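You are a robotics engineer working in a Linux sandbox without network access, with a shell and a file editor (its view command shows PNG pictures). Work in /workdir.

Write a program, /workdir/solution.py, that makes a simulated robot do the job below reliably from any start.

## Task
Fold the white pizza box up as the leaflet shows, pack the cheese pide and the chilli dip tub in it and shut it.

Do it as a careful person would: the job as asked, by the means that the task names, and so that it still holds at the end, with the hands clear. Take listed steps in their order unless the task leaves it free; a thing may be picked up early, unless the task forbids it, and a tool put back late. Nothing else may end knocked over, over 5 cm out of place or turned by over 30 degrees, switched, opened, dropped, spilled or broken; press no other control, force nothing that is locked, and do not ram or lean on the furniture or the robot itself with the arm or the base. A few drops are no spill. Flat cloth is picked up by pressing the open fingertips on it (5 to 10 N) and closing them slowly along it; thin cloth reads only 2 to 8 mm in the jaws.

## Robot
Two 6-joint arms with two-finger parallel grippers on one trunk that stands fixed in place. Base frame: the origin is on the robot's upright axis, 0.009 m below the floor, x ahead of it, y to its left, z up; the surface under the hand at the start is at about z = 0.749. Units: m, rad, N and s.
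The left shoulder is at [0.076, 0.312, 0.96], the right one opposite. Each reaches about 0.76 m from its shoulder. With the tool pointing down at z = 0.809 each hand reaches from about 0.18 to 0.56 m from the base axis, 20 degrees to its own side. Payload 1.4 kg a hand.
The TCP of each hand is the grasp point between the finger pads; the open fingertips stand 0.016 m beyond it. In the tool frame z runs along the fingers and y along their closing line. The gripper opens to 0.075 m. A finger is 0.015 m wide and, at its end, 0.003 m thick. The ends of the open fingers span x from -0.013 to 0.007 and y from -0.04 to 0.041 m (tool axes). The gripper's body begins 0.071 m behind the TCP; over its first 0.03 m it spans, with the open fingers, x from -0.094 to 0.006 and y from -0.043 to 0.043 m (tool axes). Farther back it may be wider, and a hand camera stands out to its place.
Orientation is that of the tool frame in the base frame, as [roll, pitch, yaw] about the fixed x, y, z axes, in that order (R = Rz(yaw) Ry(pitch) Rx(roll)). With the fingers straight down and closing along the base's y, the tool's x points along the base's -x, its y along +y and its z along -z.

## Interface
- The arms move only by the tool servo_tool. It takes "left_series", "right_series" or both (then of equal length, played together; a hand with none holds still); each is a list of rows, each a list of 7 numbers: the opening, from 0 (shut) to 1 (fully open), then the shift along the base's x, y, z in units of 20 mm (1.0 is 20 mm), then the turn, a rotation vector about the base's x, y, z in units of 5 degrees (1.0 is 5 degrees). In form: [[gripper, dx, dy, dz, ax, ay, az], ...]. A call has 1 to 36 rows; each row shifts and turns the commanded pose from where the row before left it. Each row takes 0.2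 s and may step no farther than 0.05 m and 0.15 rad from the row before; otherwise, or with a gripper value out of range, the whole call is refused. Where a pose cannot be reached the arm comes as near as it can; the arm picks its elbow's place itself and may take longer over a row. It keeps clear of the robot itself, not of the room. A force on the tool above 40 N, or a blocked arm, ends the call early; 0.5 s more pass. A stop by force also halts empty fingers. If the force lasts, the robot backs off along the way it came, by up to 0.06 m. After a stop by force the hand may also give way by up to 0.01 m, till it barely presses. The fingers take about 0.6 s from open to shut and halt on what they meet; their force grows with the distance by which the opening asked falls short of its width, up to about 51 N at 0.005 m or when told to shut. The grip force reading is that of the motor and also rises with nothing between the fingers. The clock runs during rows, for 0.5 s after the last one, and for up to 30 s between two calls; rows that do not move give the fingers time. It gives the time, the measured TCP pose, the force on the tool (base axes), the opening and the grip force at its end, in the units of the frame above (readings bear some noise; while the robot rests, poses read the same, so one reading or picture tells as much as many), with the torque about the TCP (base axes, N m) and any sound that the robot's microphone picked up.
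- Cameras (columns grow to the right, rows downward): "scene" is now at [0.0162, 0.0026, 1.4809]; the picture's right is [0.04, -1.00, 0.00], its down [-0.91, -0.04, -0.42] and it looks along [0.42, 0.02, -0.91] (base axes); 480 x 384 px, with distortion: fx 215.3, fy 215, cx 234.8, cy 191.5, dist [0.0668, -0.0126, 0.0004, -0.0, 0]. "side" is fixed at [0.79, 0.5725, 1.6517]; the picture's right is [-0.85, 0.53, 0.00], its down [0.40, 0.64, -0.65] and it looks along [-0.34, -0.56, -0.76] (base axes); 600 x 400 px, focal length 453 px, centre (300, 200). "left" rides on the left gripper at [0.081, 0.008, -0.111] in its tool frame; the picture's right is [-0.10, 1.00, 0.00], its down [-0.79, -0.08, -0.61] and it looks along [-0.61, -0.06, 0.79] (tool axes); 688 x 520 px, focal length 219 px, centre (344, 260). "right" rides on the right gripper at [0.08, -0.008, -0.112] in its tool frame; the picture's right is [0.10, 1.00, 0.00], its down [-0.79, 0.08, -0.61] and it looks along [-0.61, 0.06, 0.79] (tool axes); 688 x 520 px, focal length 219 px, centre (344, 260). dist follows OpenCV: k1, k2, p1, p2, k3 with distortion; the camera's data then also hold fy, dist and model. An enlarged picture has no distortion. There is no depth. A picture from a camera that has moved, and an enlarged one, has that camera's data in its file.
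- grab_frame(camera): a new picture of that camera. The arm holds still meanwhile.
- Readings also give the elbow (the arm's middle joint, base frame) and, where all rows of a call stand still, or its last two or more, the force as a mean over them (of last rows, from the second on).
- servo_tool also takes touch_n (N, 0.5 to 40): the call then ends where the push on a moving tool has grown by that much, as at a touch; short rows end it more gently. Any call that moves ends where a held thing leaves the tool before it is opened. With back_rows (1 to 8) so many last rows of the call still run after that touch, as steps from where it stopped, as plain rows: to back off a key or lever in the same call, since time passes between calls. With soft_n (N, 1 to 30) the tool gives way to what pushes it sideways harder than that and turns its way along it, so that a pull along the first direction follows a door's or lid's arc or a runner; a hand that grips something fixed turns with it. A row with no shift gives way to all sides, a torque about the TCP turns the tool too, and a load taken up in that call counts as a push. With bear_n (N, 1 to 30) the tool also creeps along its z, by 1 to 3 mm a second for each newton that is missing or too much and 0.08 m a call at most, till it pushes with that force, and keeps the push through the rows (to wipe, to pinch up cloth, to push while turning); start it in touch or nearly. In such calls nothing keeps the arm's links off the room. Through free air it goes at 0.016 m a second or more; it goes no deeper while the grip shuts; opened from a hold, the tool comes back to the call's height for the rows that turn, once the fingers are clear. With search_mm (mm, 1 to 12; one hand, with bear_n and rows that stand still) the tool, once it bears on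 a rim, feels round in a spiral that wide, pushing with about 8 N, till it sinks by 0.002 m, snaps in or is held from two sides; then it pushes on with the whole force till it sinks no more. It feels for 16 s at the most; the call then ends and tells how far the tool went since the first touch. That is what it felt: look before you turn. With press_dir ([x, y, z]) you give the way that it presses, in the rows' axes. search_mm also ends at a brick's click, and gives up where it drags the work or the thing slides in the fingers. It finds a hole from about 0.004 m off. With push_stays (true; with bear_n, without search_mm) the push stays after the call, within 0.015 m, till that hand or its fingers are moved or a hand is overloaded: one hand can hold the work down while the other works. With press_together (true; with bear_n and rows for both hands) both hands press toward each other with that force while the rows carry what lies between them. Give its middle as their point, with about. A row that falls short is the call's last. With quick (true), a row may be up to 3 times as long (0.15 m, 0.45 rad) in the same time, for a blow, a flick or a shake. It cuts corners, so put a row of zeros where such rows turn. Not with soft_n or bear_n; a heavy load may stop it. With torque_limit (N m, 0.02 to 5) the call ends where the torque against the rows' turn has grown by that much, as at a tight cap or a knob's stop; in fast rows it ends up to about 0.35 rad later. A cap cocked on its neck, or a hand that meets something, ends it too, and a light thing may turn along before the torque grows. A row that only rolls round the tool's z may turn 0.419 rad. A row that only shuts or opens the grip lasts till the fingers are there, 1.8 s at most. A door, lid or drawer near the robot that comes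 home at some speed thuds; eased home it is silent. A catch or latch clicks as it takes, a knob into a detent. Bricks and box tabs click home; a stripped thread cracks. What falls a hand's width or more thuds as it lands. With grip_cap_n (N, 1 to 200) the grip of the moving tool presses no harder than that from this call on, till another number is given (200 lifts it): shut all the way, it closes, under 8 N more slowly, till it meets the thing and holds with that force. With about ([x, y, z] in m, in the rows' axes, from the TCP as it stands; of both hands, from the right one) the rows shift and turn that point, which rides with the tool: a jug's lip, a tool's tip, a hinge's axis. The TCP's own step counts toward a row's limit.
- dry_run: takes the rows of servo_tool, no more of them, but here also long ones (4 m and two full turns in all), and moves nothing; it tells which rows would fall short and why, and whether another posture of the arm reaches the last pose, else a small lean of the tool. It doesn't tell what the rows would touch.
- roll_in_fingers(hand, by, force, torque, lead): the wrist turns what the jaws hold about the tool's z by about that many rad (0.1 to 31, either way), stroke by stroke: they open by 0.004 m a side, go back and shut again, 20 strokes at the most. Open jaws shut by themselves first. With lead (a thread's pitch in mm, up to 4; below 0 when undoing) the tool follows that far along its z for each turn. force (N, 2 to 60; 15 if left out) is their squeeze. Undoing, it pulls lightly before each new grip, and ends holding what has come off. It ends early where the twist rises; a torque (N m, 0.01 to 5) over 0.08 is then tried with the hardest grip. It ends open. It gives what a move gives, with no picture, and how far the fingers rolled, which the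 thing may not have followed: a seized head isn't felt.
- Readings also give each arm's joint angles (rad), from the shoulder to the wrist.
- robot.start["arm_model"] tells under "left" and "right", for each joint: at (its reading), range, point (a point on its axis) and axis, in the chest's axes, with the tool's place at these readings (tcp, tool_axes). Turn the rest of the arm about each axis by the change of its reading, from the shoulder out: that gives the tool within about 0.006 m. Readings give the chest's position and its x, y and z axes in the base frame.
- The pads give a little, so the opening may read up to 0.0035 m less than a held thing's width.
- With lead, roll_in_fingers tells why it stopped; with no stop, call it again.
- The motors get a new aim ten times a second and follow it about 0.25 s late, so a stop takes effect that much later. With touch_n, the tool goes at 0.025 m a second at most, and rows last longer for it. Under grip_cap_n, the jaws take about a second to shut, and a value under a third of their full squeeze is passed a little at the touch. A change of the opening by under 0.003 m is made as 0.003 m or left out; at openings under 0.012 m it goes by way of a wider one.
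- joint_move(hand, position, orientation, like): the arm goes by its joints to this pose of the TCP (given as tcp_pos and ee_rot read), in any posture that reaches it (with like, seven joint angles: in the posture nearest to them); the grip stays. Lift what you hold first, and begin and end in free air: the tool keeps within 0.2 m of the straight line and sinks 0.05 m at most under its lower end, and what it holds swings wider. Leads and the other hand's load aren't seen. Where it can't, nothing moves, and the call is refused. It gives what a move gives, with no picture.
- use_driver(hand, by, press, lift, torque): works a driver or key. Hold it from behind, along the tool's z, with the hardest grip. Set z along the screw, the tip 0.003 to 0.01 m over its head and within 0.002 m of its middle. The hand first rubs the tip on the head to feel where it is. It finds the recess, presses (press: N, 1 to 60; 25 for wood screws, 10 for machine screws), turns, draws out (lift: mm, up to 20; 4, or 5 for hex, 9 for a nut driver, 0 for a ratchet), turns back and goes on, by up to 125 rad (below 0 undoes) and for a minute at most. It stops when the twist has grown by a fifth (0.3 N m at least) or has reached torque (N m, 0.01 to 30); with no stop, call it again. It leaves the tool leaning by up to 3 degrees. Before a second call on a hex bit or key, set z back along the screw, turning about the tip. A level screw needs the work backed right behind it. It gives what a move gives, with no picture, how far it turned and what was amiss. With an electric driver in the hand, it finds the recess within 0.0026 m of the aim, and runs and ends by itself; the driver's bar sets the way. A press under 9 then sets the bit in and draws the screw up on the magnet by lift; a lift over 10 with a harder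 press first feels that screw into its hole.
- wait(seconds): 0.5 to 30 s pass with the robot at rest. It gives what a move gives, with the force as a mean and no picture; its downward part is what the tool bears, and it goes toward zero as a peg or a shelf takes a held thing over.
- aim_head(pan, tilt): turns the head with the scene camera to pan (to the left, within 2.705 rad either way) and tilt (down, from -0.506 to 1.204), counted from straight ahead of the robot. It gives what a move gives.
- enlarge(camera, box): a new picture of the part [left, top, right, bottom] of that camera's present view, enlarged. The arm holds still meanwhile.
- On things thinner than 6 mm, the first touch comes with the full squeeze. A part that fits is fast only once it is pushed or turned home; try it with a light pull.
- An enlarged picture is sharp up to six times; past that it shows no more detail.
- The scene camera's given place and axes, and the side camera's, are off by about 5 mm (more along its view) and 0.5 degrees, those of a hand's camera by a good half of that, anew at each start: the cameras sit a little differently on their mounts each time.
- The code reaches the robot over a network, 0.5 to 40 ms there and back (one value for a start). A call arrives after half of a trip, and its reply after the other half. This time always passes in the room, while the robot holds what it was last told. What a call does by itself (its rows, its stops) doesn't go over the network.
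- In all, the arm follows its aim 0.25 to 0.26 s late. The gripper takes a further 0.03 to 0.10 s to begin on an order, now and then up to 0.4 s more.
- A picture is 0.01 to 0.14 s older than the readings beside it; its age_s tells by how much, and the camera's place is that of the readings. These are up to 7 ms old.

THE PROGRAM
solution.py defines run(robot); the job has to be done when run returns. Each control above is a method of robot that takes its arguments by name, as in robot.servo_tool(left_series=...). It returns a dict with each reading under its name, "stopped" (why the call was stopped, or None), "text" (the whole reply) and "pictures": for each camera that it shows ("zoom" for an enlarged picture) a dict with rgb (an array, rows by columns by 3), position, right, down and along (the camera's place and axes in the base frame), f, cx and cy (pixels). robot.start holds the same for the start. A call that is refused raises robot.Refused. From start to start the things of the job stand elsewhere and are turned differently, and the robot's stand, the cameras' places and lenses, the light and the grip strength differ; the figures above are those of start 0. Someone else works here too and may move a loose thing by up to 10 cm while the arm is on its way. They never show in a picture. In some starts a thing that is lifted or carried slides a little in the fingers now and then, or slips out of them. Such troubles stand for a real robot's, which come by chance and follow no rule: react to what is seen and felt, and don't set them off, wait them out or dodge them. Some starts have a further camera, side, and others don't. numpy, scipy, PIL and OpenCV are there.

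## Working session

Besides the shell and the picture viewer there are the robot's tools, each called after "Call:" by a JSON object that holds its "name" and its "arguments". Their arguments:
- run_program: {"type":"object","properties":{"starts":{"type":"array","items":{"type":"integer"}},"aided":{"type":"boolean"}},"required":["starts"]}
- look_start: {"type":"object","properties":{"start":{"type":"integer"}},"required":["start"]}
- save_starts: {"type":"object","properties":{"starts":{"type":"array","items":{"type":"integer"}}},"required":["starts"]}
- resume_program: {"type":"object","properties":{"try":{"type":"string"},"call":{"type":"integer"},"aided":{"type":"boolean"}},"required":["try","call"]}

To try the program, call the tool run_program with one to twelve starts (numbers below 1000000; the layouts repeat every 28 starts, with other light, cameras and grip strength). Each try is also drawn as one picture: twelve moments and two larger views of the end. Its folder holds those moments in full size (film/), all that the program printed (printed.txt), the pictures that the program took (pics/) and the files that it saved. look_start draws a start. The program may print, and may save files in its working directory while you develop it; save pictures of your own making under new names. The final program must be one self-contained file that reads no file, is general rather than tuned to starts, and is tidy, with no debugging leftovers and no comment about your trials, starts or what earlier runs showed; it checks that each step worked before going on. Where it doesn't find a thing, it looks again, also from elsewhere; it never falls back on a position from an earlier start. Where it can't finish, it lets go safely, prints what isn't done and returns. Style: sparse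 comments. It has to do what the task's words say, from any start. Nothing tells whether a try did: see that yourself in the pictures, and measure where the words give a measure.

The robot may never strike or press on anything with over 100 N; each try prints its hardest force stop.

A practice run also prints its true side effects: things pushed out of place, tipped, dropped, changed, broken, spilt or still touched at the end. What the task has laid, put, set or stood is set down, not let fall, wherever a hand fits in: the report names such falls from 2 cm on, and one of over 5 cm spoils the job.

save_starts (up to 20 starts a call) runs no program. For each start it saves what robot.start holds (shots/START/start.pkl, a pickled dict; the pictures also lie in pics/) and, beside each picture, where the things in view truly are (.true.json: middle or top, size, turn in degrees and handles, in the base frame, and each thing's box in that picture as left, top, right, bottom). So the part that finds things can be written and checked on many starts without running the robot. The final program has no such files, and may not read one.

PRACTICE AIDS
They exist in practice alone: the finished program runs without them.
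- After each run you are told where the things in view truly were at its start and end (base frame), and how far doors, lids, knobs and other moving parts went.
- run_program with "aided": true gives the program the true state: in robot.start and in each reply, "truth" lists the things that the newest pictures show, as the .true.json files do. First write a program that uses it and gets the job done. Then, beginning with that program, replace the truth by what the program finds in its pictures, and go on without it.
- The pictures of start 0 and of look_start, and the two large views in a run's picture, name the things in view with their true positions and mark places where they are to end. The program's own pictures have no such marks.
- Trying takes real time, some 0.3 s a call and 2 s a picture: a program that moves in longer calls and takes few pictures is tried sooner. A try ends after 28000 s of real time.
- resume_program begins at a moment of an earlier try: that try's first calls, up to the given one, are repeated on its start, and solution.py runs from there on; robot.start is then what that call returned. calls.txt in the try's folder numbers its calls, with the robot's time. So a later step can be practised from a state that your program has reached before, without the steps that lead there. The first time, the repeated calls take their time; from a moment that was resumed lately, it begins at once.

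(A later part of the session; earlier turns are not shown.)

```bash
cd /workdir && tools/final && wc solution.py && awk 'length>130' solution.py | wc -l; grep -n '#' solution.py; sed -n 1,760p solution.py | head -c 29000
```

```text
 1833 11262 94110 solution.py
0
94:    # Errors: joint zeros, joint sag per N m, shoulder mount, camera mount.
"""Fold the pizza box as its leaflet shows, pack the pide and the dip tub, and shut the lid."""
import re
from collections import namedtuple
from contextlib import suppress
from itertools import product

import cv2
import numpy as np
from scipy.optimize import least_squares
from scipy.spatial import cKDTree
from scipy.spatial.transform import Rotation

MM = 0.001
EX, EY, EZ = np.eye(3)
rad, deg, norm = np.radians, np.degrees, np.linalg.norm


class Failed(Exception):
    pass


def mm(*values):
    return MM * np.array(values, float)


def turn(vector):
    return Rotation.from_rotvec(vector).as_matrix()


def rotvec(matrix):
    return Rotation.from_matrix(matrix).as_rotvec()


def unit(v):
    return v / np.maximum(norm(v, axis=-1, keepdims=True), 1e-12)


def dot(a, b):
    return (a * b).sum(-1)


def wrap(angle):
    return (angle + np.pi) % (2 * np.pi) - np.pi


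def heading(angle):
    return np.stack([np.cos(angle), np.sin(angle), 0 * angle], -1)


def bearing(v):
    return np.arctan2(v[..., 1], v[..., 0])


def between(rows, marks, wanted):
    return np.transpose([np.interp(wanted, marks, column) for column in rows.T])


def frame(rotation, position):
    T = np.zeros(np.broadcast_shapes(np.shape(rotation)[:-2], np.shape(position)[:-1]) + (4, 4))
    T[..., :3, :3], T[..., :3, 3], T[..., 3, 3] = rotation, position, 1
    return T


def level(position, yaw):
    return frame(turn(np.multiply.outer(yaw, EZ)), position)


def inverse(T):
    return np.linalg.inv(T)


def apply(T, points):
    return np.einsum("...ij,...j->...i", T[..., :3, :3], points) + T[..., :3, 3]


def twist(x):
    return frame(turn(x[3:]), x[:3])


def difference(A, B):
    spin = rotvec(A[..., :3, :3] @ np.swapaxes(B[..., :3, :3], -1, -2))
    return np.concatenate([A[..., :3, 3] - B[..., :3, 3], spin], -1)


def nudged(T, x):
    return frame(turn(x[..., 3:6]) @ T[..., :3, :3], T[..., :3, 3] + x[..., :3])


class Arm:
    """Kinematics and shape of one arm, as its motors read it and as it truly stands."""

    OFFSET, UPPER, FORE, CRANK, LINK = 0.02, 0.264, 0.2522, 0.2401, 0.074
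    KNUCKLE = mm(-44, 0, -166.3)
    # Errors: joint zeros, joint sag per N m, shoulder mount, camera mount.
    USUAL = np.r_[[0] * 6, 0.001, 0.0015, 0.008, 0.013, [0] * 12]
    SPREAD = np.r_[[0.05] * 6, 0.002, 0.003, 0.006, 0.006, [0.008] * 3, [0.015] * 3, [0.003] * 3, [0.006] * 3]

    def __init__(self, start, name):
        model = start["arm_model"][name]
        self.name = name
        self.side = 1 if name == "right" else -1
        self.shoulder = np.r_[model["point"][0][:2], start["chest position"][2]]
        self.limits = np.delete(model["range"], 2, axis=0)
        self.errors = self.USUAL.copy()
        self.sightings = []

    def chain(self, q):
        """The tool's pose, and a point and the direction of each joint's axis."""
        q1, q2, q3, q4, q5, q6 = np.moveaxis(np.asarray(q)[..., None], -2, 0)
        out = heading(-q1[..., 0])
        across = np.cross(EZ, out)

        def link(angle):
            return out * np.sin(angle) + EZ * np.cos(angle)

        pitch = q2 + q3 + q4
        root = self.shoulder + self.OFFSET * out
        elbow = root + self.UPPER * link(q2)
        wrist = elbow + self.FORE * link(q2 + q3 - self.CRANK)
        knuckle = wrist + self.LINK * link(pitch)
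        swing = link(pitch - np.pi / 2)
        z = link(pitch) * np.sin(q5) - across * np.cos(q5)
        x = np.cross(z, swing) * np.sin(q6) - swing * np.cos(q6)
        R = np.stack([x, np.cross(z, x), z], -1)
        points = np.stack([self.shoulder + 0 * out, root, elbow, wrist, knuckle, knuckle], -2)
        axes = np.stack([0 * out - EZ, across, across, across, swing, -z], -2)
        return frame(R, knuckle - R @ self.KNUCKLE), points, axes

    def solve(self, T):
        """Joint angles for a pose as read, and their margin (negative out of reach)."""
        x, z = T[..., :3, 0], T[..., :3, 2]
        knuckle = apply(T, self.KNUCKLE) - self.shoulder
        out = heading(bearing(knuckle))
        q5 = np.arccos(np.clip(dot(z, np.cross(out, EZ)), -1, 1))
        pitch = np.arctan2(dot(z, out), z[..., 2]) % (2 * np.pi)
        reach = dot(knuckle, out) - self.OFFSET - self.LINK * np.sin(pitch)
        height = knuckle[..., 2] - self.LINK * np.cos(pitch)
        stretch = (reach ** 2 + height ** 2 - self.UPPER ** 2 - self.FORE ** 2) / (2 * self.UPPER * self.FORE)
        bend = np.arccos(np.clip(stretch, -1, 1))
        q2 = np.arctan2(reach, height) - np.arctan2(self.FORE * np.sin(bend), self.UPPER + self.FORE * np.cos(bend))
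        q3 = bend + self.CRANK
        swing = EZ * np.sin(pitch)[..., None] - out * np.cos(pitch)[..., None]
        q6 = np.arctan2(dot(x, np.cross(z, swing)), -dot(x, swing))
        q = np.stack([-bearing(knuckle), q2, q3, pitch - q2 - q3, q5, q6], -1)
        margin = np.minimum(q - self.limits[:, 0], self.limits[:, 1] - q).min(-1)
        return q, np.minimum(margin, 2 * (0.95 - stretch))

    def load(self, q):
        T, p, axes = self.chain(q)
        p = np.moveaxis(p, -2, 0)
        centres = [(p[1] + p[2]) / 2, (p[2] + p[3]) / 2, p[4] + 0.04 * axes[..., 4, :],
                   p[4] + 0.035 * T[..., :3, 2], p[4] + 0.075 * T[..., :3, 2]]
        parts = list(zip([12.7, 9.8, 4.4, 3.9, 6.9], centres))
        levers = np.stack([sum(w * (c - p[j]) for w, c in parts[j - 1:]) for j in range(1, 5)], -2)
        return np.cross(levers, axes[..., 1:5, :])[..., 2]

    def true_pose(self, q, errors=None):
        e = self.errors if errors is None else errors
        bent = q + e[:6]
        bent[..., 1:5] += e[6:10] * self.load(q)
        mount = frame(np.eye(3), self.shoulder)
        return mount @ twist(e[10:16]) @ inverse(mount) @ self.chain(bent)[0]

    def joints_for(self, goal):
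        """Joint readings at which the tool truly has this pose, and their margin."""
        asked = goal
        for _ in range(4):
            q = self.solve(asked)[0]
            asked = goal @ inverse(self.true_pose(q)) @ self.chain(q)[0]
        return self.solve(asked)

    def calibrate(self):
        """Fit the errors to the sightings: (joints, camera on tool, box in camera, true box, weights)."""
        q, mounts, seen, true, weights = map(np.array, zip(*self.sightings))

        def residuals(x):
            e = self.USUAL + x * self.SPREAD
            misses = difference(self.true_pose(q, e) @ mounts @ twist(e[16:]) @ seen, true)
            return np.r_[(np.einsum("nij,nj->ni", weights, misses) * trust[:, None]).ravel(), x]

        trust = np.ones(len(q))
        x = (self.errors - self.USUAL) / self.SPREAD
        for _ in range(4):
            fit = least_squares(residuals, x, max_nfev=4)
            x = fit.x
            misses = norm(fit.fun[:-len(x)].reshape(-1, 6), axis=1) / trust
            trust = 1 / np.hypot(1, misses / max(3, np.median(misses)))
        self.errors = self.USUAL + x * self.SPREAD

    def balls(self, q, gaps):
        """Balls that fill the arm at each posture: centres, radii, and height above the fingertips."""
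        rows = []
        for finger in (1, -1):
            for z, back, r in ((14, -8, 2), (7, -11, 3), (0, -14, 4), (-8, -18, 5), (-17, -23, 6), (-30, -32, 8),
                               (-45, -48, 11), (-60, -92, 12)):
                rows += [(x, finger * r, z, r, finger) for x in np.linspace(6 - r, back + r, 3 if z > -50 else 5)]
        rows += [(x, y, -83, 12, 0) for x in np.linspace(-6, -82, 4) for y in (-31, 0, 31)]
        rows += [(-44, 0, z, 30, 0) for z in np.linspace(-110, -175, 4)]
        rows += [(x, -self.side * x / 10, -125, 7, 0) for x in range(0, 71, 14)] + [(90, -9 * self.side, -123, 18, 0)]
        rows = np.array(rows, float)
        T, p, axes = self.chain(q)
        true = self.true_pose(q)
        hand = apply(true[:, None], MM * rows[:, :3] + np.multiply.outer(np.outer(gaps, rows[:, 4]) / 2, EY))
        hump = p[:, 2] + 0.05 * np.cross(unit(p[:, 3] - p[:, 2]), axes[:, 2])
        links = [p[:, 4] + s * axes[:, 4] for s in (0.04, 0.06)] + [p[:, 3] + s * axes[:, 3] for s in (-0.015, 0.015)]
        links += list(np.linspace(p[:, 3], hump, 8)) + list(np.linspace(p[:, 2], p[:, 1], 7)[:4])
        links = apply((true @ inverse(T))[:, None], np.stack(links, 1))
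        count = links.shape[1]
        return (np.concatenate([hand, links], 1), MM * np.r_[rows[:, 3], [30] * count],
                MM * np.r_[16 - rows[:, 2], [250] * count])


CARD = 0.003
Panel = namedtuple("Panel", "parent corners pivot out axis")


def sided(side, name):
    return ("right " if side > 0 else "left ") + name


def lay_out():
    """The blank's panels, lying flat: x to the right, y toward the lid. A panel's first edge is its crease."""
    def across(near, far):
        return [(-near[0], near[1]), near, far, (-far[0], far[1])]

    shapes = {"base": (None, across((121.5, -71.5), (121.5, 71.5))),
              "front": ("base", across((123, -71.5), (123, -116.5))),
              "rim": ("front", across((118.5, -116.5), (118.5, -123.4))),
              "inner": ("rim", across((118.5, -123.4), (115.8, -165.1))),
              "back": ("base", across((121.2, 71.5), (121.2, 116.5))),
              "lid": ("back", across((117.5, 116.5), (117.5, 249.5))),
              "flap": ("lid", across((111.6, 249.5), (100.2, 285.4)))}
    for s in (1, -1):
        for name, parent, corners in (
                ("side", "base", [(121.5, -68.2), (121.5, 68.2), (166.5, 68.2), (166.5, -68.2)]),
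                ("front ear", sided(s, "side"),
                 [(125.3, -68.2), (164.4, -68.2), (164.4, -105.7), (154.7, -125.6), (125.3, -125.6)]),
                ("back ear", sided(s, "side"),
                 [(125.3, 68.2), (164.4, 68.2), (164.4, 101.1), (154.1, 120.8), (125.3, 120.8)]),
                ("wing", "lid", [(117.5, 123.5), (117.5, 242.3), (153.7, 227.9), (153.7, 163.7), (146, 148.6),
                                 (139, 137.9), (130, 128.7), (124.5, 125)])):
            shapes[sided(s, name)] = (parent, [(s * x, y) for x, y in corners])
    panels = {}
    for name, (parent, corners) in shapes.items():
        corners = np.c_[MM * np.array(corners), np.full(len(corners), CARD / 2)]
        out = np.cross(unit(corners[1] - corners[0]), EZ)
        pivot = corners[:2].mean(0)
        if out @ (corners[2] - pivot) > 0:
            corners = corners[::-1]
        else:
            out = -out
        panels[name] = Panel(parent, corners, pivot, out, np.cross(out, EZ))
    return panels


PANELS = lay_out()
NAMES = list(PANELS)


def within(corners, points, grow=0.0):
    outward = unit(np.cross(np.roll(corners, -1, 0) - corners, EZ))
    return (points @ outward.T - dot(corners, outward) < grow).all(-1)


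def carries(name, other):
    return other is not None and (other == name or carries(name, PANELS[other].parent))


def sample_edges(step=0.004):
    """Points along the panels' edges: owner, place, outward direction, and whether the card is cut there."""
    found = []
    slots = [np.c_[mm((x, -66.8), (x, -61.6), (x + 36.8, -61.6), (x + 36.8, -66.8)), [CARD / 2] * 4]
             for x in (-85.8, 49)]
    for owner, corners, hole in [(i, p.corners, False) for i, p in enumerate(PANELS.values())] + [
            (0, slot, True) for slot in slots]:
        for a, b in zip(corners, np.roll(corners, -1, 0)):
            out, count = unit(np.cross(b - a, EZ)), int(norm(b - a) / step)
            for point in a + np.outer((np.arange(count) + 0.5) / count, b - a):
                if NAMES[owner] == "inner" and out[1] < -0.9 and 0.05 < abs(point[0]) < 0.085:
                    point = point + 0.0031 * out
                joined = any(within(p.corners, point + 0.0005 * out) for p in PANELS.values())
                found.append((owner, point, out, hole or not joined))
    return map(np.array, zip(*found))


EDGE_OWNER, EDGE_POINT, EDGE_OUT, EDGE_CUT = sample_edges()
CARRIED = np.array([[carries(a, b) for b in NAMES] for a in NAMES])
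GRID = np.array(list(product(np.arange(-0.164, 0.17, 0.008), np.arange(-0.16, 0.29, 0.008), [CARD / 2])))
FACE_POINTS = [np.r_[GRID[within(p.corners, GRID)], EDGE_POINT[EDGE_OWNER == i]] for i, p in enumerate(PANELS.values())]


class Box:
    """Where the box lies, and how far each panel is folded (degrees)."""

    def __init__(self, pose, angles=None):
        self.pose = pose
        self.angles = {**dict.fromkeys(NAMES, 0.0), **(angles or {})}
        frames = {None: pose}
        for name, p in PANELS.items():
            R = turn(p.axis * rad(self.angles[name]))
            frames[name] = frames[p.parent] @ frame(R, p.pivot - R @ p.pivot)
        self.frames = np.array([frames[name] for name in NAMES])
        self.centre, self.yaw = pose[:3, 3], bearing(pose[:3, 0])

    def __getitem__(self, name):
        return self.angles[name]

    def folded(self, angles):
        return Box(self.pose, {**self.angles, **angles})

    def seen_from(self, side):
        """The box in its own frame, mirrored so that this side is the right one."""
        swap = {"left": sided(-side, ""), "right": sided(side, "")}
        names = (name.partition(" ") for name in NAMES)
        return Box(np.eye(4), {swap.get(a, a) + c: self[a + b + c] for a, b, c in names})

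    def frame_of(self, name):
        return self.frames[NAMES.index(name)]

    def face(self, name):
        return apply(self.frame_of(name), FACE_POINTS[NAMES.index(name)])

    def cloud(self, without=()):
        return np.vstack([self.face(name) for name in NAMES if not any(carries(other, name) for other in without)])

    def depths(self, eye, points):
        """Where the line of sight through each point meets each panel: 1 at the point, inf if it misses."""
        found = []
        for T, panel in zip(inverse(self.frames), PANELS.values()):
            origin = apply(T, eye)
            rays = apply(T, points) - origin
            depth = (CARD * (origin[2] > 0) - origin[2]) / (rays[:, 2] + 1e-12)
            hit = (depth > 0) & within(panel.corners, origin + rays * depth[:, None], 0.0003)
            found.append(np.where(hit, depth, np.inf))
        return np.array(found)

    def cuts(self, eye):
        """The cut edges that show their brown core: index and place."""
        T = self.frames[EDGE_OWNER]
        points, out = apply(T, EDGE_POINT), np.einsum("nij,nj->ni", T[:, :3, :3], EDGE_OUT)
        depths = np.where(np.arange(len(NAMES))[:, None] == EDGE_OWNER, np.inf, self.depths(eye, points))
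        keep = np.flatnonzero(EDGE_CUT & (dot(out, unit(eye - points)) > 0.45) & (depths.min(0) > 0.999))
        return keep, points[keep]

    def outline(self, eye, skip=()):
        """The edges at which white card is seen to end: index, place and outward direction."""
        T = self.frames[EDGE_OWNER]
        normal, out = T[:, :3, 2], np.einsum("nij,nj->ni", T[:, :3, :3], EDGE_OUT)
        points = apply(T, EDGE_POINT)
        sight = unit(eye - points)
        facing = dot(normal, sight)
        points = points + normal * np.sign(facing)[:, None] * CARD / 2
        seen = (self.depths(eye, points - 0.001 * out).min(0) > 0.999) & (abs(facing) > 0.08)
        seen &= normal[:, 2] * np.sign(facing) > -0.1
        seen &= ~CARRIED[[NAMES.index(name) for name in skip]].any(0)[EDGE_OWNER]
        band = dot(out, sight) > 0.25
        against_table = np.isinf(self.depths(eye, points + 0.003 * out).min(0))
        slot = (EDGE_OWNER == 0) & EDGE_CUT
        keep = np.flatnonzero(seen & ((EDGE_CUT & band) | (against_table & ~band) | slot))
        return keep, points[keep], out[keep]


class View:
    """A picture and the camera that took it."""

    def __init__(self, picture, correction=np.eye(4), gains=(1, 1, 1)):
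        axes = turn(rotvec(np.array([picture["right"], picture["down"], picture["along"]]).T))
        self.given = frame(axes, picture["position"])
        self.pose = correction @ self.given
        self.focal = np.array([picture["f"], picture.get("fy", picture["f"])])
        self.middle = np.array([picture["cx"], picture["cy"]])
        self.distortion = picture.get("dist", [0] * 5)
        self.rgb = cv2.GaussianBlur(np.asarray(picture["rgb"], np.float32), (0, 0), 0.7) * np.float32(gains) + 8
        r, g, b = self.rgb.transpose(2, 0, 1)
        self.greenness = np.clip(1 - np.maximum(r, b) / g, 0, 0.25)
        greenish = (self.greenness > 0.06) & (g > 1.15 * b) & (g > 30)
        usual = np.median(np.r_[self.greenness[greenish], 0.12])
        self.green = (greenish & (self.greenness > 0.45 * usual)).astype(np.float32)
        self.card = ((self.rgb.min(2) > 0.68 * self.rgb.max(2)) & (b > 40)) * (1 - self.green)
        self.white = self.card * (b > 85)
        self.paleness = np.log(b) - 2 * self.greenness
        brown = cv2.morphologyEx(cv2.GaussianBlur(np.log(r / b), (0, 0), 0.8), cv2.MORPH_TOPHAT, np.ones((7, 7)))
        self.cuts = cv2.dilate(np.clip(brown / 0.06 - 0.5, 0, 1), np.ones((2, 2)))

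    @property
    def eye(self):
        return self.pose[:3, 3]

    def project(self, points):
        p = (points - self.eye) @ self.pose[:3, :3]
        xy = np.clip(p[..., :2] / np.maximum(p[..., 2:], 1e-3), -1.7, 1.7)
        r2 = dot(xy, xy)[..., None]
        k1, k2, _, _, k3 = self.distortion
        return self.middle + self.focal * xy * (1 + k1 * r2 + k2 * r2 ** 2 + k3 * r2 ** 3)

    def at(self, image, points):
        return sample(image, self.project(points))


def sample(image, pixels):
    if not pixels.size:
        return np.zeros(pixels.shape[:-1] + image.shape[2:])
    grid = (pixels - 0.5).astype(np.float32).reshape(-1, pixels.shape[-2], 2)
    return cv2.remap(image, grid, None, cv2.INTER_LINEAR).reshape(pixels.shape[:-1] + image.shape[2:])


def edge_pixels(view, box, skip=()):
    """The box's outline in a view: index, place, pixel, and outward direction in the picture."""
    index, points, out = box.outline(view.eye, skip)
    pixels = view.project(points)
    along = view.project(points + 0.001 * np.cross(out, box.frames[EDGE_OWNER[index], :3, 2])) - pixels
    normal = unit(along[:, ::-1] * [-1, 1])
    return index, points, pixels, normal * np.sign(dot(normal, view.project(points + 0.001 * out) - pixels))[:, None]


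def edge_profiles(view, pixels, normal, offsets):
    """How sharply card ends at these offsets from each pixel."""
    n = normal[:, None]
    line = pixels[:, None] + n * offsets[:, None]
    inside = ((line > 5) & (line < np.array(view.white.shape[::-1]) - 5)).all(-1)
    step = sample(view.paleness, line - n) - sample(view.paleness, line + n)
    step *= sample(view.rgb[..., 2].copy(), line) / (sample(view.rgb[..., 2].copy(), line - 2.5 * n) + 1)
    step = np.maximum(step, 2 * (sample(view.greenness, line + n) - sample(view.greenness, line - n)))
    return step * inside * (sample(view.card, line - 2.5 * n) > 0.5)


Fit = namedtuple("Fit", "box doubt share count")


def fit_box(view, box, spread, free=(), reaches=(8, 5, 3, 2, 2), skip=()):
    """Lay the box's outline on the edges in the view. Spread: how far its pose may be off; free: panels to turn."""
    spreads = np.r_[spread, [rad(10) * (name in free) for name in NAMES]]
    x, first = np.zeros(len(spreads)), box
    for reach in reaches:
        pivots = apply(box.frames, np.array([p.pivot for p in PANELS.values()]))
        axes = np.einsum("nij,nj->ni", box.frames[:, :3, :3], [p.axis for p in PANELS.values()])
        offsets = np.arange(-reach, reach + 0.01, 0.25)
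        index, points, pixels, normal = edge_pixels(view, box, skip)
        step = edge_profiles(view, pixels, normal, offsets)
        misses = offsets[(step * (1 - 0.3 * (offsets / reach) ** 2)).argmax(1)]
        good = (step.max(1) > 0.08) & (abs(misses) < reach)
        pull = np.stack([dot(view.project(points + 1e-4 * e) - pixels, normal) for e in np.eye(3)], 1) / 1e-4
        swing = dot(np.cross(axes, points[:, None] - pivots), pull[:, None]) * CARRIED.T[EDGE_OWNER[index]]
        slopes, misses = np.c_[pull, np.cross(points - box.centre, pull), swing][good], misses[good]
        J, change = slopes * spreads, np.zeros(len(x))
        for scale in np.geomspace(reach, reach / 5, 5):
            trust = 1 / (1 + ((misses - J @ change) / scale) ** 2) / max(1, reach / 3) ** 2
            change = np.linalg.solve(J.T * trust @ J + np.eye(len(x)), J.T * trust @ misses - x)
        x += change
        moved = x * spreads
        box = Box(nudged(first.pose, moved), {name: first[name] + a for name, a in zip(NAMES, deg(moved[6:]))})
    count = (abs(misses - J @ change) < 1).sum()
    doubt = inverse(slopes.T * trust @ slopes + np.diag(np.r_[[0.1] * 6, spreads[6:] + 1e-5] ** -2))
    return Fit(box, doubt[:6, :6], count / max(len(index), 1), count)


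class Plan:
    """A level square about a centre, as seen from above."""

    def __init__(self, view, centre, half, cell):
        self.centre, self.cell, self.count = np.array(centre), cell, int(half / cell)
        self.points = self.centre + self.patch(half)
        self.rgb, self.green, self.white = (view.at(image, self.points) for image in (view.rgb, view.green, view.white))

    def patch(self, half):
        n = int(half / self.cell)
        return self.cell * np.moveaxis(np.mgrid[-n:n + 1, -n:n + 1, :1], 0, -1)[:, :, 0]

    def at(self, image, points):
        cells = np.clip(np.round((points - self.centre) / self.cell).astype(int) + self.count, 0, 2 * self.count)
        return image[cells[..., 0], cells[..., 1]]

    def distance_to(self, mask):
        outside, inside = (cv2.distanceTransform(m.astype(np.uint8), cv2.DIST_L2, 5) for m in (~mask, mask))
        return self.cell * (np.minimum(outside, 1e3) - np.minimum(inside, 1e3))

    def match(self, layers, yaws=(0,)):
        """The best sum of (image, template) pairs over all places and yaws: score and pose."""
        best = (-np.inf,)
        for yaw in yaws:
            score = 0
            for image, template in layers:
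                spin = cv2.getRotationMatrix2D((len(template) // 2,) * 2, float(yaw), 1)
                template = cv2.warpAffine(np.float32(template), spin, template.shape)
                score += cv2.filter2D(np.float32(image), -1, template, borderType=cv2.BORDER_CONSTANT)
            best = max(best, (score.max(), np.unravel_index(score.argmax(), score.shape), yaw))
        return best[0], level(self.points[best[1]], rad(best[2]))


def mean_over(mask):
    return mask / mask.sum()


def covers(points, grow=0.0):
    return np.any([within(p.corners, points, grow) for p in PANELS.values()], axis=0)


def whole_table(view, height):
    return Plan(view, (0.4, 0, height), 0.72, 0.004)


def find_blank(view, height):
    plan = whole_table(view, height)
    patch = plan.patch(0.33)
    card = covers(patch, 0.001)
    shape = np.where(plan.distance_to(card) < -0.025, 0.3, 2.0 * card - covers(patch, 0.025))
    return Box(plan.match([(plan.white - plan.green, shape)], range(0, 360, 4))[1])


def find_tub(plan):
    """The pose of the tub, a red label in a white ring, if the plan shows it."""
    r, g, b = plan.rgb.transpose(2, 0, 1) + 1
    red = np.clip(4 * (r - g) / r - 0.6, 0, 1) * (g - b < 0.2 * r) * (r > 60)
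    radius = norm(plan.patch(0.036), axis=-1)
    label, ring, around = (mean_over((radius >= a) & (radius < b)) for a, b in mm((0, 16), (17, 24), (25, 35)))
    score, pose = plan.match([(red, label - ring), (plan.white, ring - label - 0.2 * around), (plan.green, -label - ring)])
    return pose if score > 0.6 else None


def find_pide(plan):
    """The pose of the pide, a boat of yellow cheese in a darker crust, if the plan shows it."""
    r, g, b = plan.rgb.transpose(2, 0, 1) + 1
    warm = (b < 0.8 * r) & (g < 1.05 * r) & (g > 1.15 * b) & (r > 50)
    x, y, _ = np.moveaxis(plan.patch(0.1), -1, 0) / MM
    cheese, inner, outer = (abs(y) / width + (x / length) ** 2 < 1 for length, width in ((70, 15), (76, 18), (95, 27)))
    cheese, crust = mean_over(cheese), mean_over(outer & ~inner)
    layers = [(warm * (g / r - 0.4), cheese), (warm * (1.1 - g / r), crust)]
    score, pose = plan.match(layers, np.arange(0, 180, 1.25 * plan.cell / MM))
    return pose if score - 0.7 > (0.08 if plan.cell < 0.002 else 0.02) else None


def white_balance(view, box):
    colours = view.at(view.rgb, box.cloud())[view.at(view.white, box.cloud()) > 0.9] - 8
    colour = np.median(colours, 0) if len(colours) > 50 else np.ones(3)
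    return colour.mean() / colour


def best_move(view, box, moves, blur, skip=()):
    """The one of these moves after which the box's outline has card inside it and table outside it."""
    _, points, _, normal = (column[::3] for column in edge_pixels(view, box, skip))
    pixels = view.project(apply(moves[:, None], points))
    inner, outer = (pixels + s * normal * view.focal / norm(points - view.eye, axis=1)[:, None] for s in (-blur, blur))
    score = dot(sample(view.card, inner), sample(view.green, outer)) - sample(view.green, inner).sum(-1)
    return Box(moves[score.argmax()] @ box.pose, box.angles)


def camera_turns(view, span):
    turns = turn(rad(list(product(np.linspace(-span, span, 7), repeat=3))))
    return frame(turns, view.eye - turns @ view.eye)


def slides(box, span, count):
    steps = np.linspace(-span, span, count)
    x, y, yaw = np.array(list(product(steps, steps, 5 * steps))).T
    return box.pose @ level(np.c_[x, y, 0 * x], yaw) @ inverse(box.pose)


def support(view, box, name):
    """How well the view bears out this panel and those that hang on it."""
    carried = CARRIED[NAMES.index(name)]
    faces = np.vstack([apply(T, points) for T, points, moves in zip(box.frames, FACE_POINTS, carried) if moves])
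    index, _, pixels, normal = edge_pixels(view, box)
    step = edge_profiles(view, pixels, normal, np.arange(-1.5, 1.6, 0.75))
    cuts, points = box.cuts(view.eye)
    edges = (np.clip(step.max(1) / 0.2, 0, 1) - 0.35)[carried[EDGE_OWNER[index]] & ~np.isin(index, cuts)]
    cores = (view.at(view.cuts, points) - 0.35)[carried[EDGE_OWNER[cuts]]]
    return edges.sum() + 2 * cores.sum() - 0.5 * view.at(view.green, faces).sum()


def find_angle(view, box, name, low, high):
    for step in (4.0, 1.5):
        box = max((box.folded({name: angle}) for angle in np.arange(low, high + 0.1, step)), key=lambda b: support(view, b, name))
        low, high = box[name] - 3, box[name] + 3
    return box


def find_box(view, box, ranges):
    """The box near where it was, and the angles of the panels for which ranges are given."""
    spread, fits = [0.01, 0.01, 0, 0, 0, 0.05], []
    guess = best_move(view, box, slides(box, 0.028, 15), 0.004, [name for name, (a, b) in ranges.items() if b - a > 20])
    for offset in (0, -7, 7, -14, 14):
        box = Box(guess.pose @ level(mm(0, offset, 0), 0.0), guess.angles)
        box = fit_box(view, box, spread, reaches=(5, 3, 2), skip=ranges).box
        for name, span in ranges.items():
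            box = find_angle(view, box, name, *span)
        fits.append(fit_box(view, box, spread, ranges, (3, 2, 2)))
        if fits[-1].share > 0.85:
            break
    return max(fits, key=lambda fit: fit.share)


def find_lid(view, box):
    """The box with its lid open at angles that aren't known."""
    box = best_move(view, box, slides(box, 0.04, 17), 0.004, ["back"])
    box = fit_box(view, box, [0.01, 0.01, 0, 0, 0, 0.05], skip=["back"]).box
    boxes = [box.folded({"back": back, "lid": slope - back, "flap": flap})
             for back, slope, flap in product((35, 43, 51), range(40, 126, 4), range(10, 100, 16))]
    boxes.sort(key=lambda box: -support(view, box, "back"))
    fits = (fit_box(view, box, [0] * 6, ("lid", "flap"), (6, 4, 2, 2)).box for box in boxes[:12])
    return max(fits, key=lambda box: support(view, box, "back"))


def find_shut(view, box):
    """The box as a shut block, and how much of that block's outline stands out against the table."""
    corners = mm(*product((-123, 123), (-73, 73), (0, 49)))
    hull = corners[cv2.convexHull(np.float32(view.project(apply(box.pose, corners))), returnPoints=False).ravel()]
    rim = np.linspace(hull, np.roll(hull, 1, axis=0), 16).reshape(-1, 3)
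    pose = box.pose
    for span, blur in ((0.04, 0.01), (0.008, 0.003), (0, 0.007)):
        poses = slides(Box(pose), span, 17) @ pose
        inner, outer = (view.at(view.green, apply(poses[:, None], rim + s * unit(rim - rim.mean(0)))) for s in (-blur, blur))
        scores = (outer - inner).mean(1)
        pose = poses[scores.argmax()] if span else pose
    return Box(pose, box.angles).folded({"back": 88, "lid": 92, "flap": 88}), scores.max()


def lies_flat(view, box):
    """Tell if the box's top is evenly lit; a lid that stands ajar shows its flap as a dark band."""
    x, y = np.meshgrid(np.arange(-100, 101, 5), np.arange(-66, 60))
    light = np.median(view.at(view.rgb, apply(box.pose, MM * np.stack([x, y, 0 * x + 48], -1))).max(-1), axis=1)
    return (light < 0.82 * np.median(light)).sum() < 11


OPEN = 75
FINGERTIP = 0.016
STIFFNESS = np.array([80, 80, 
```

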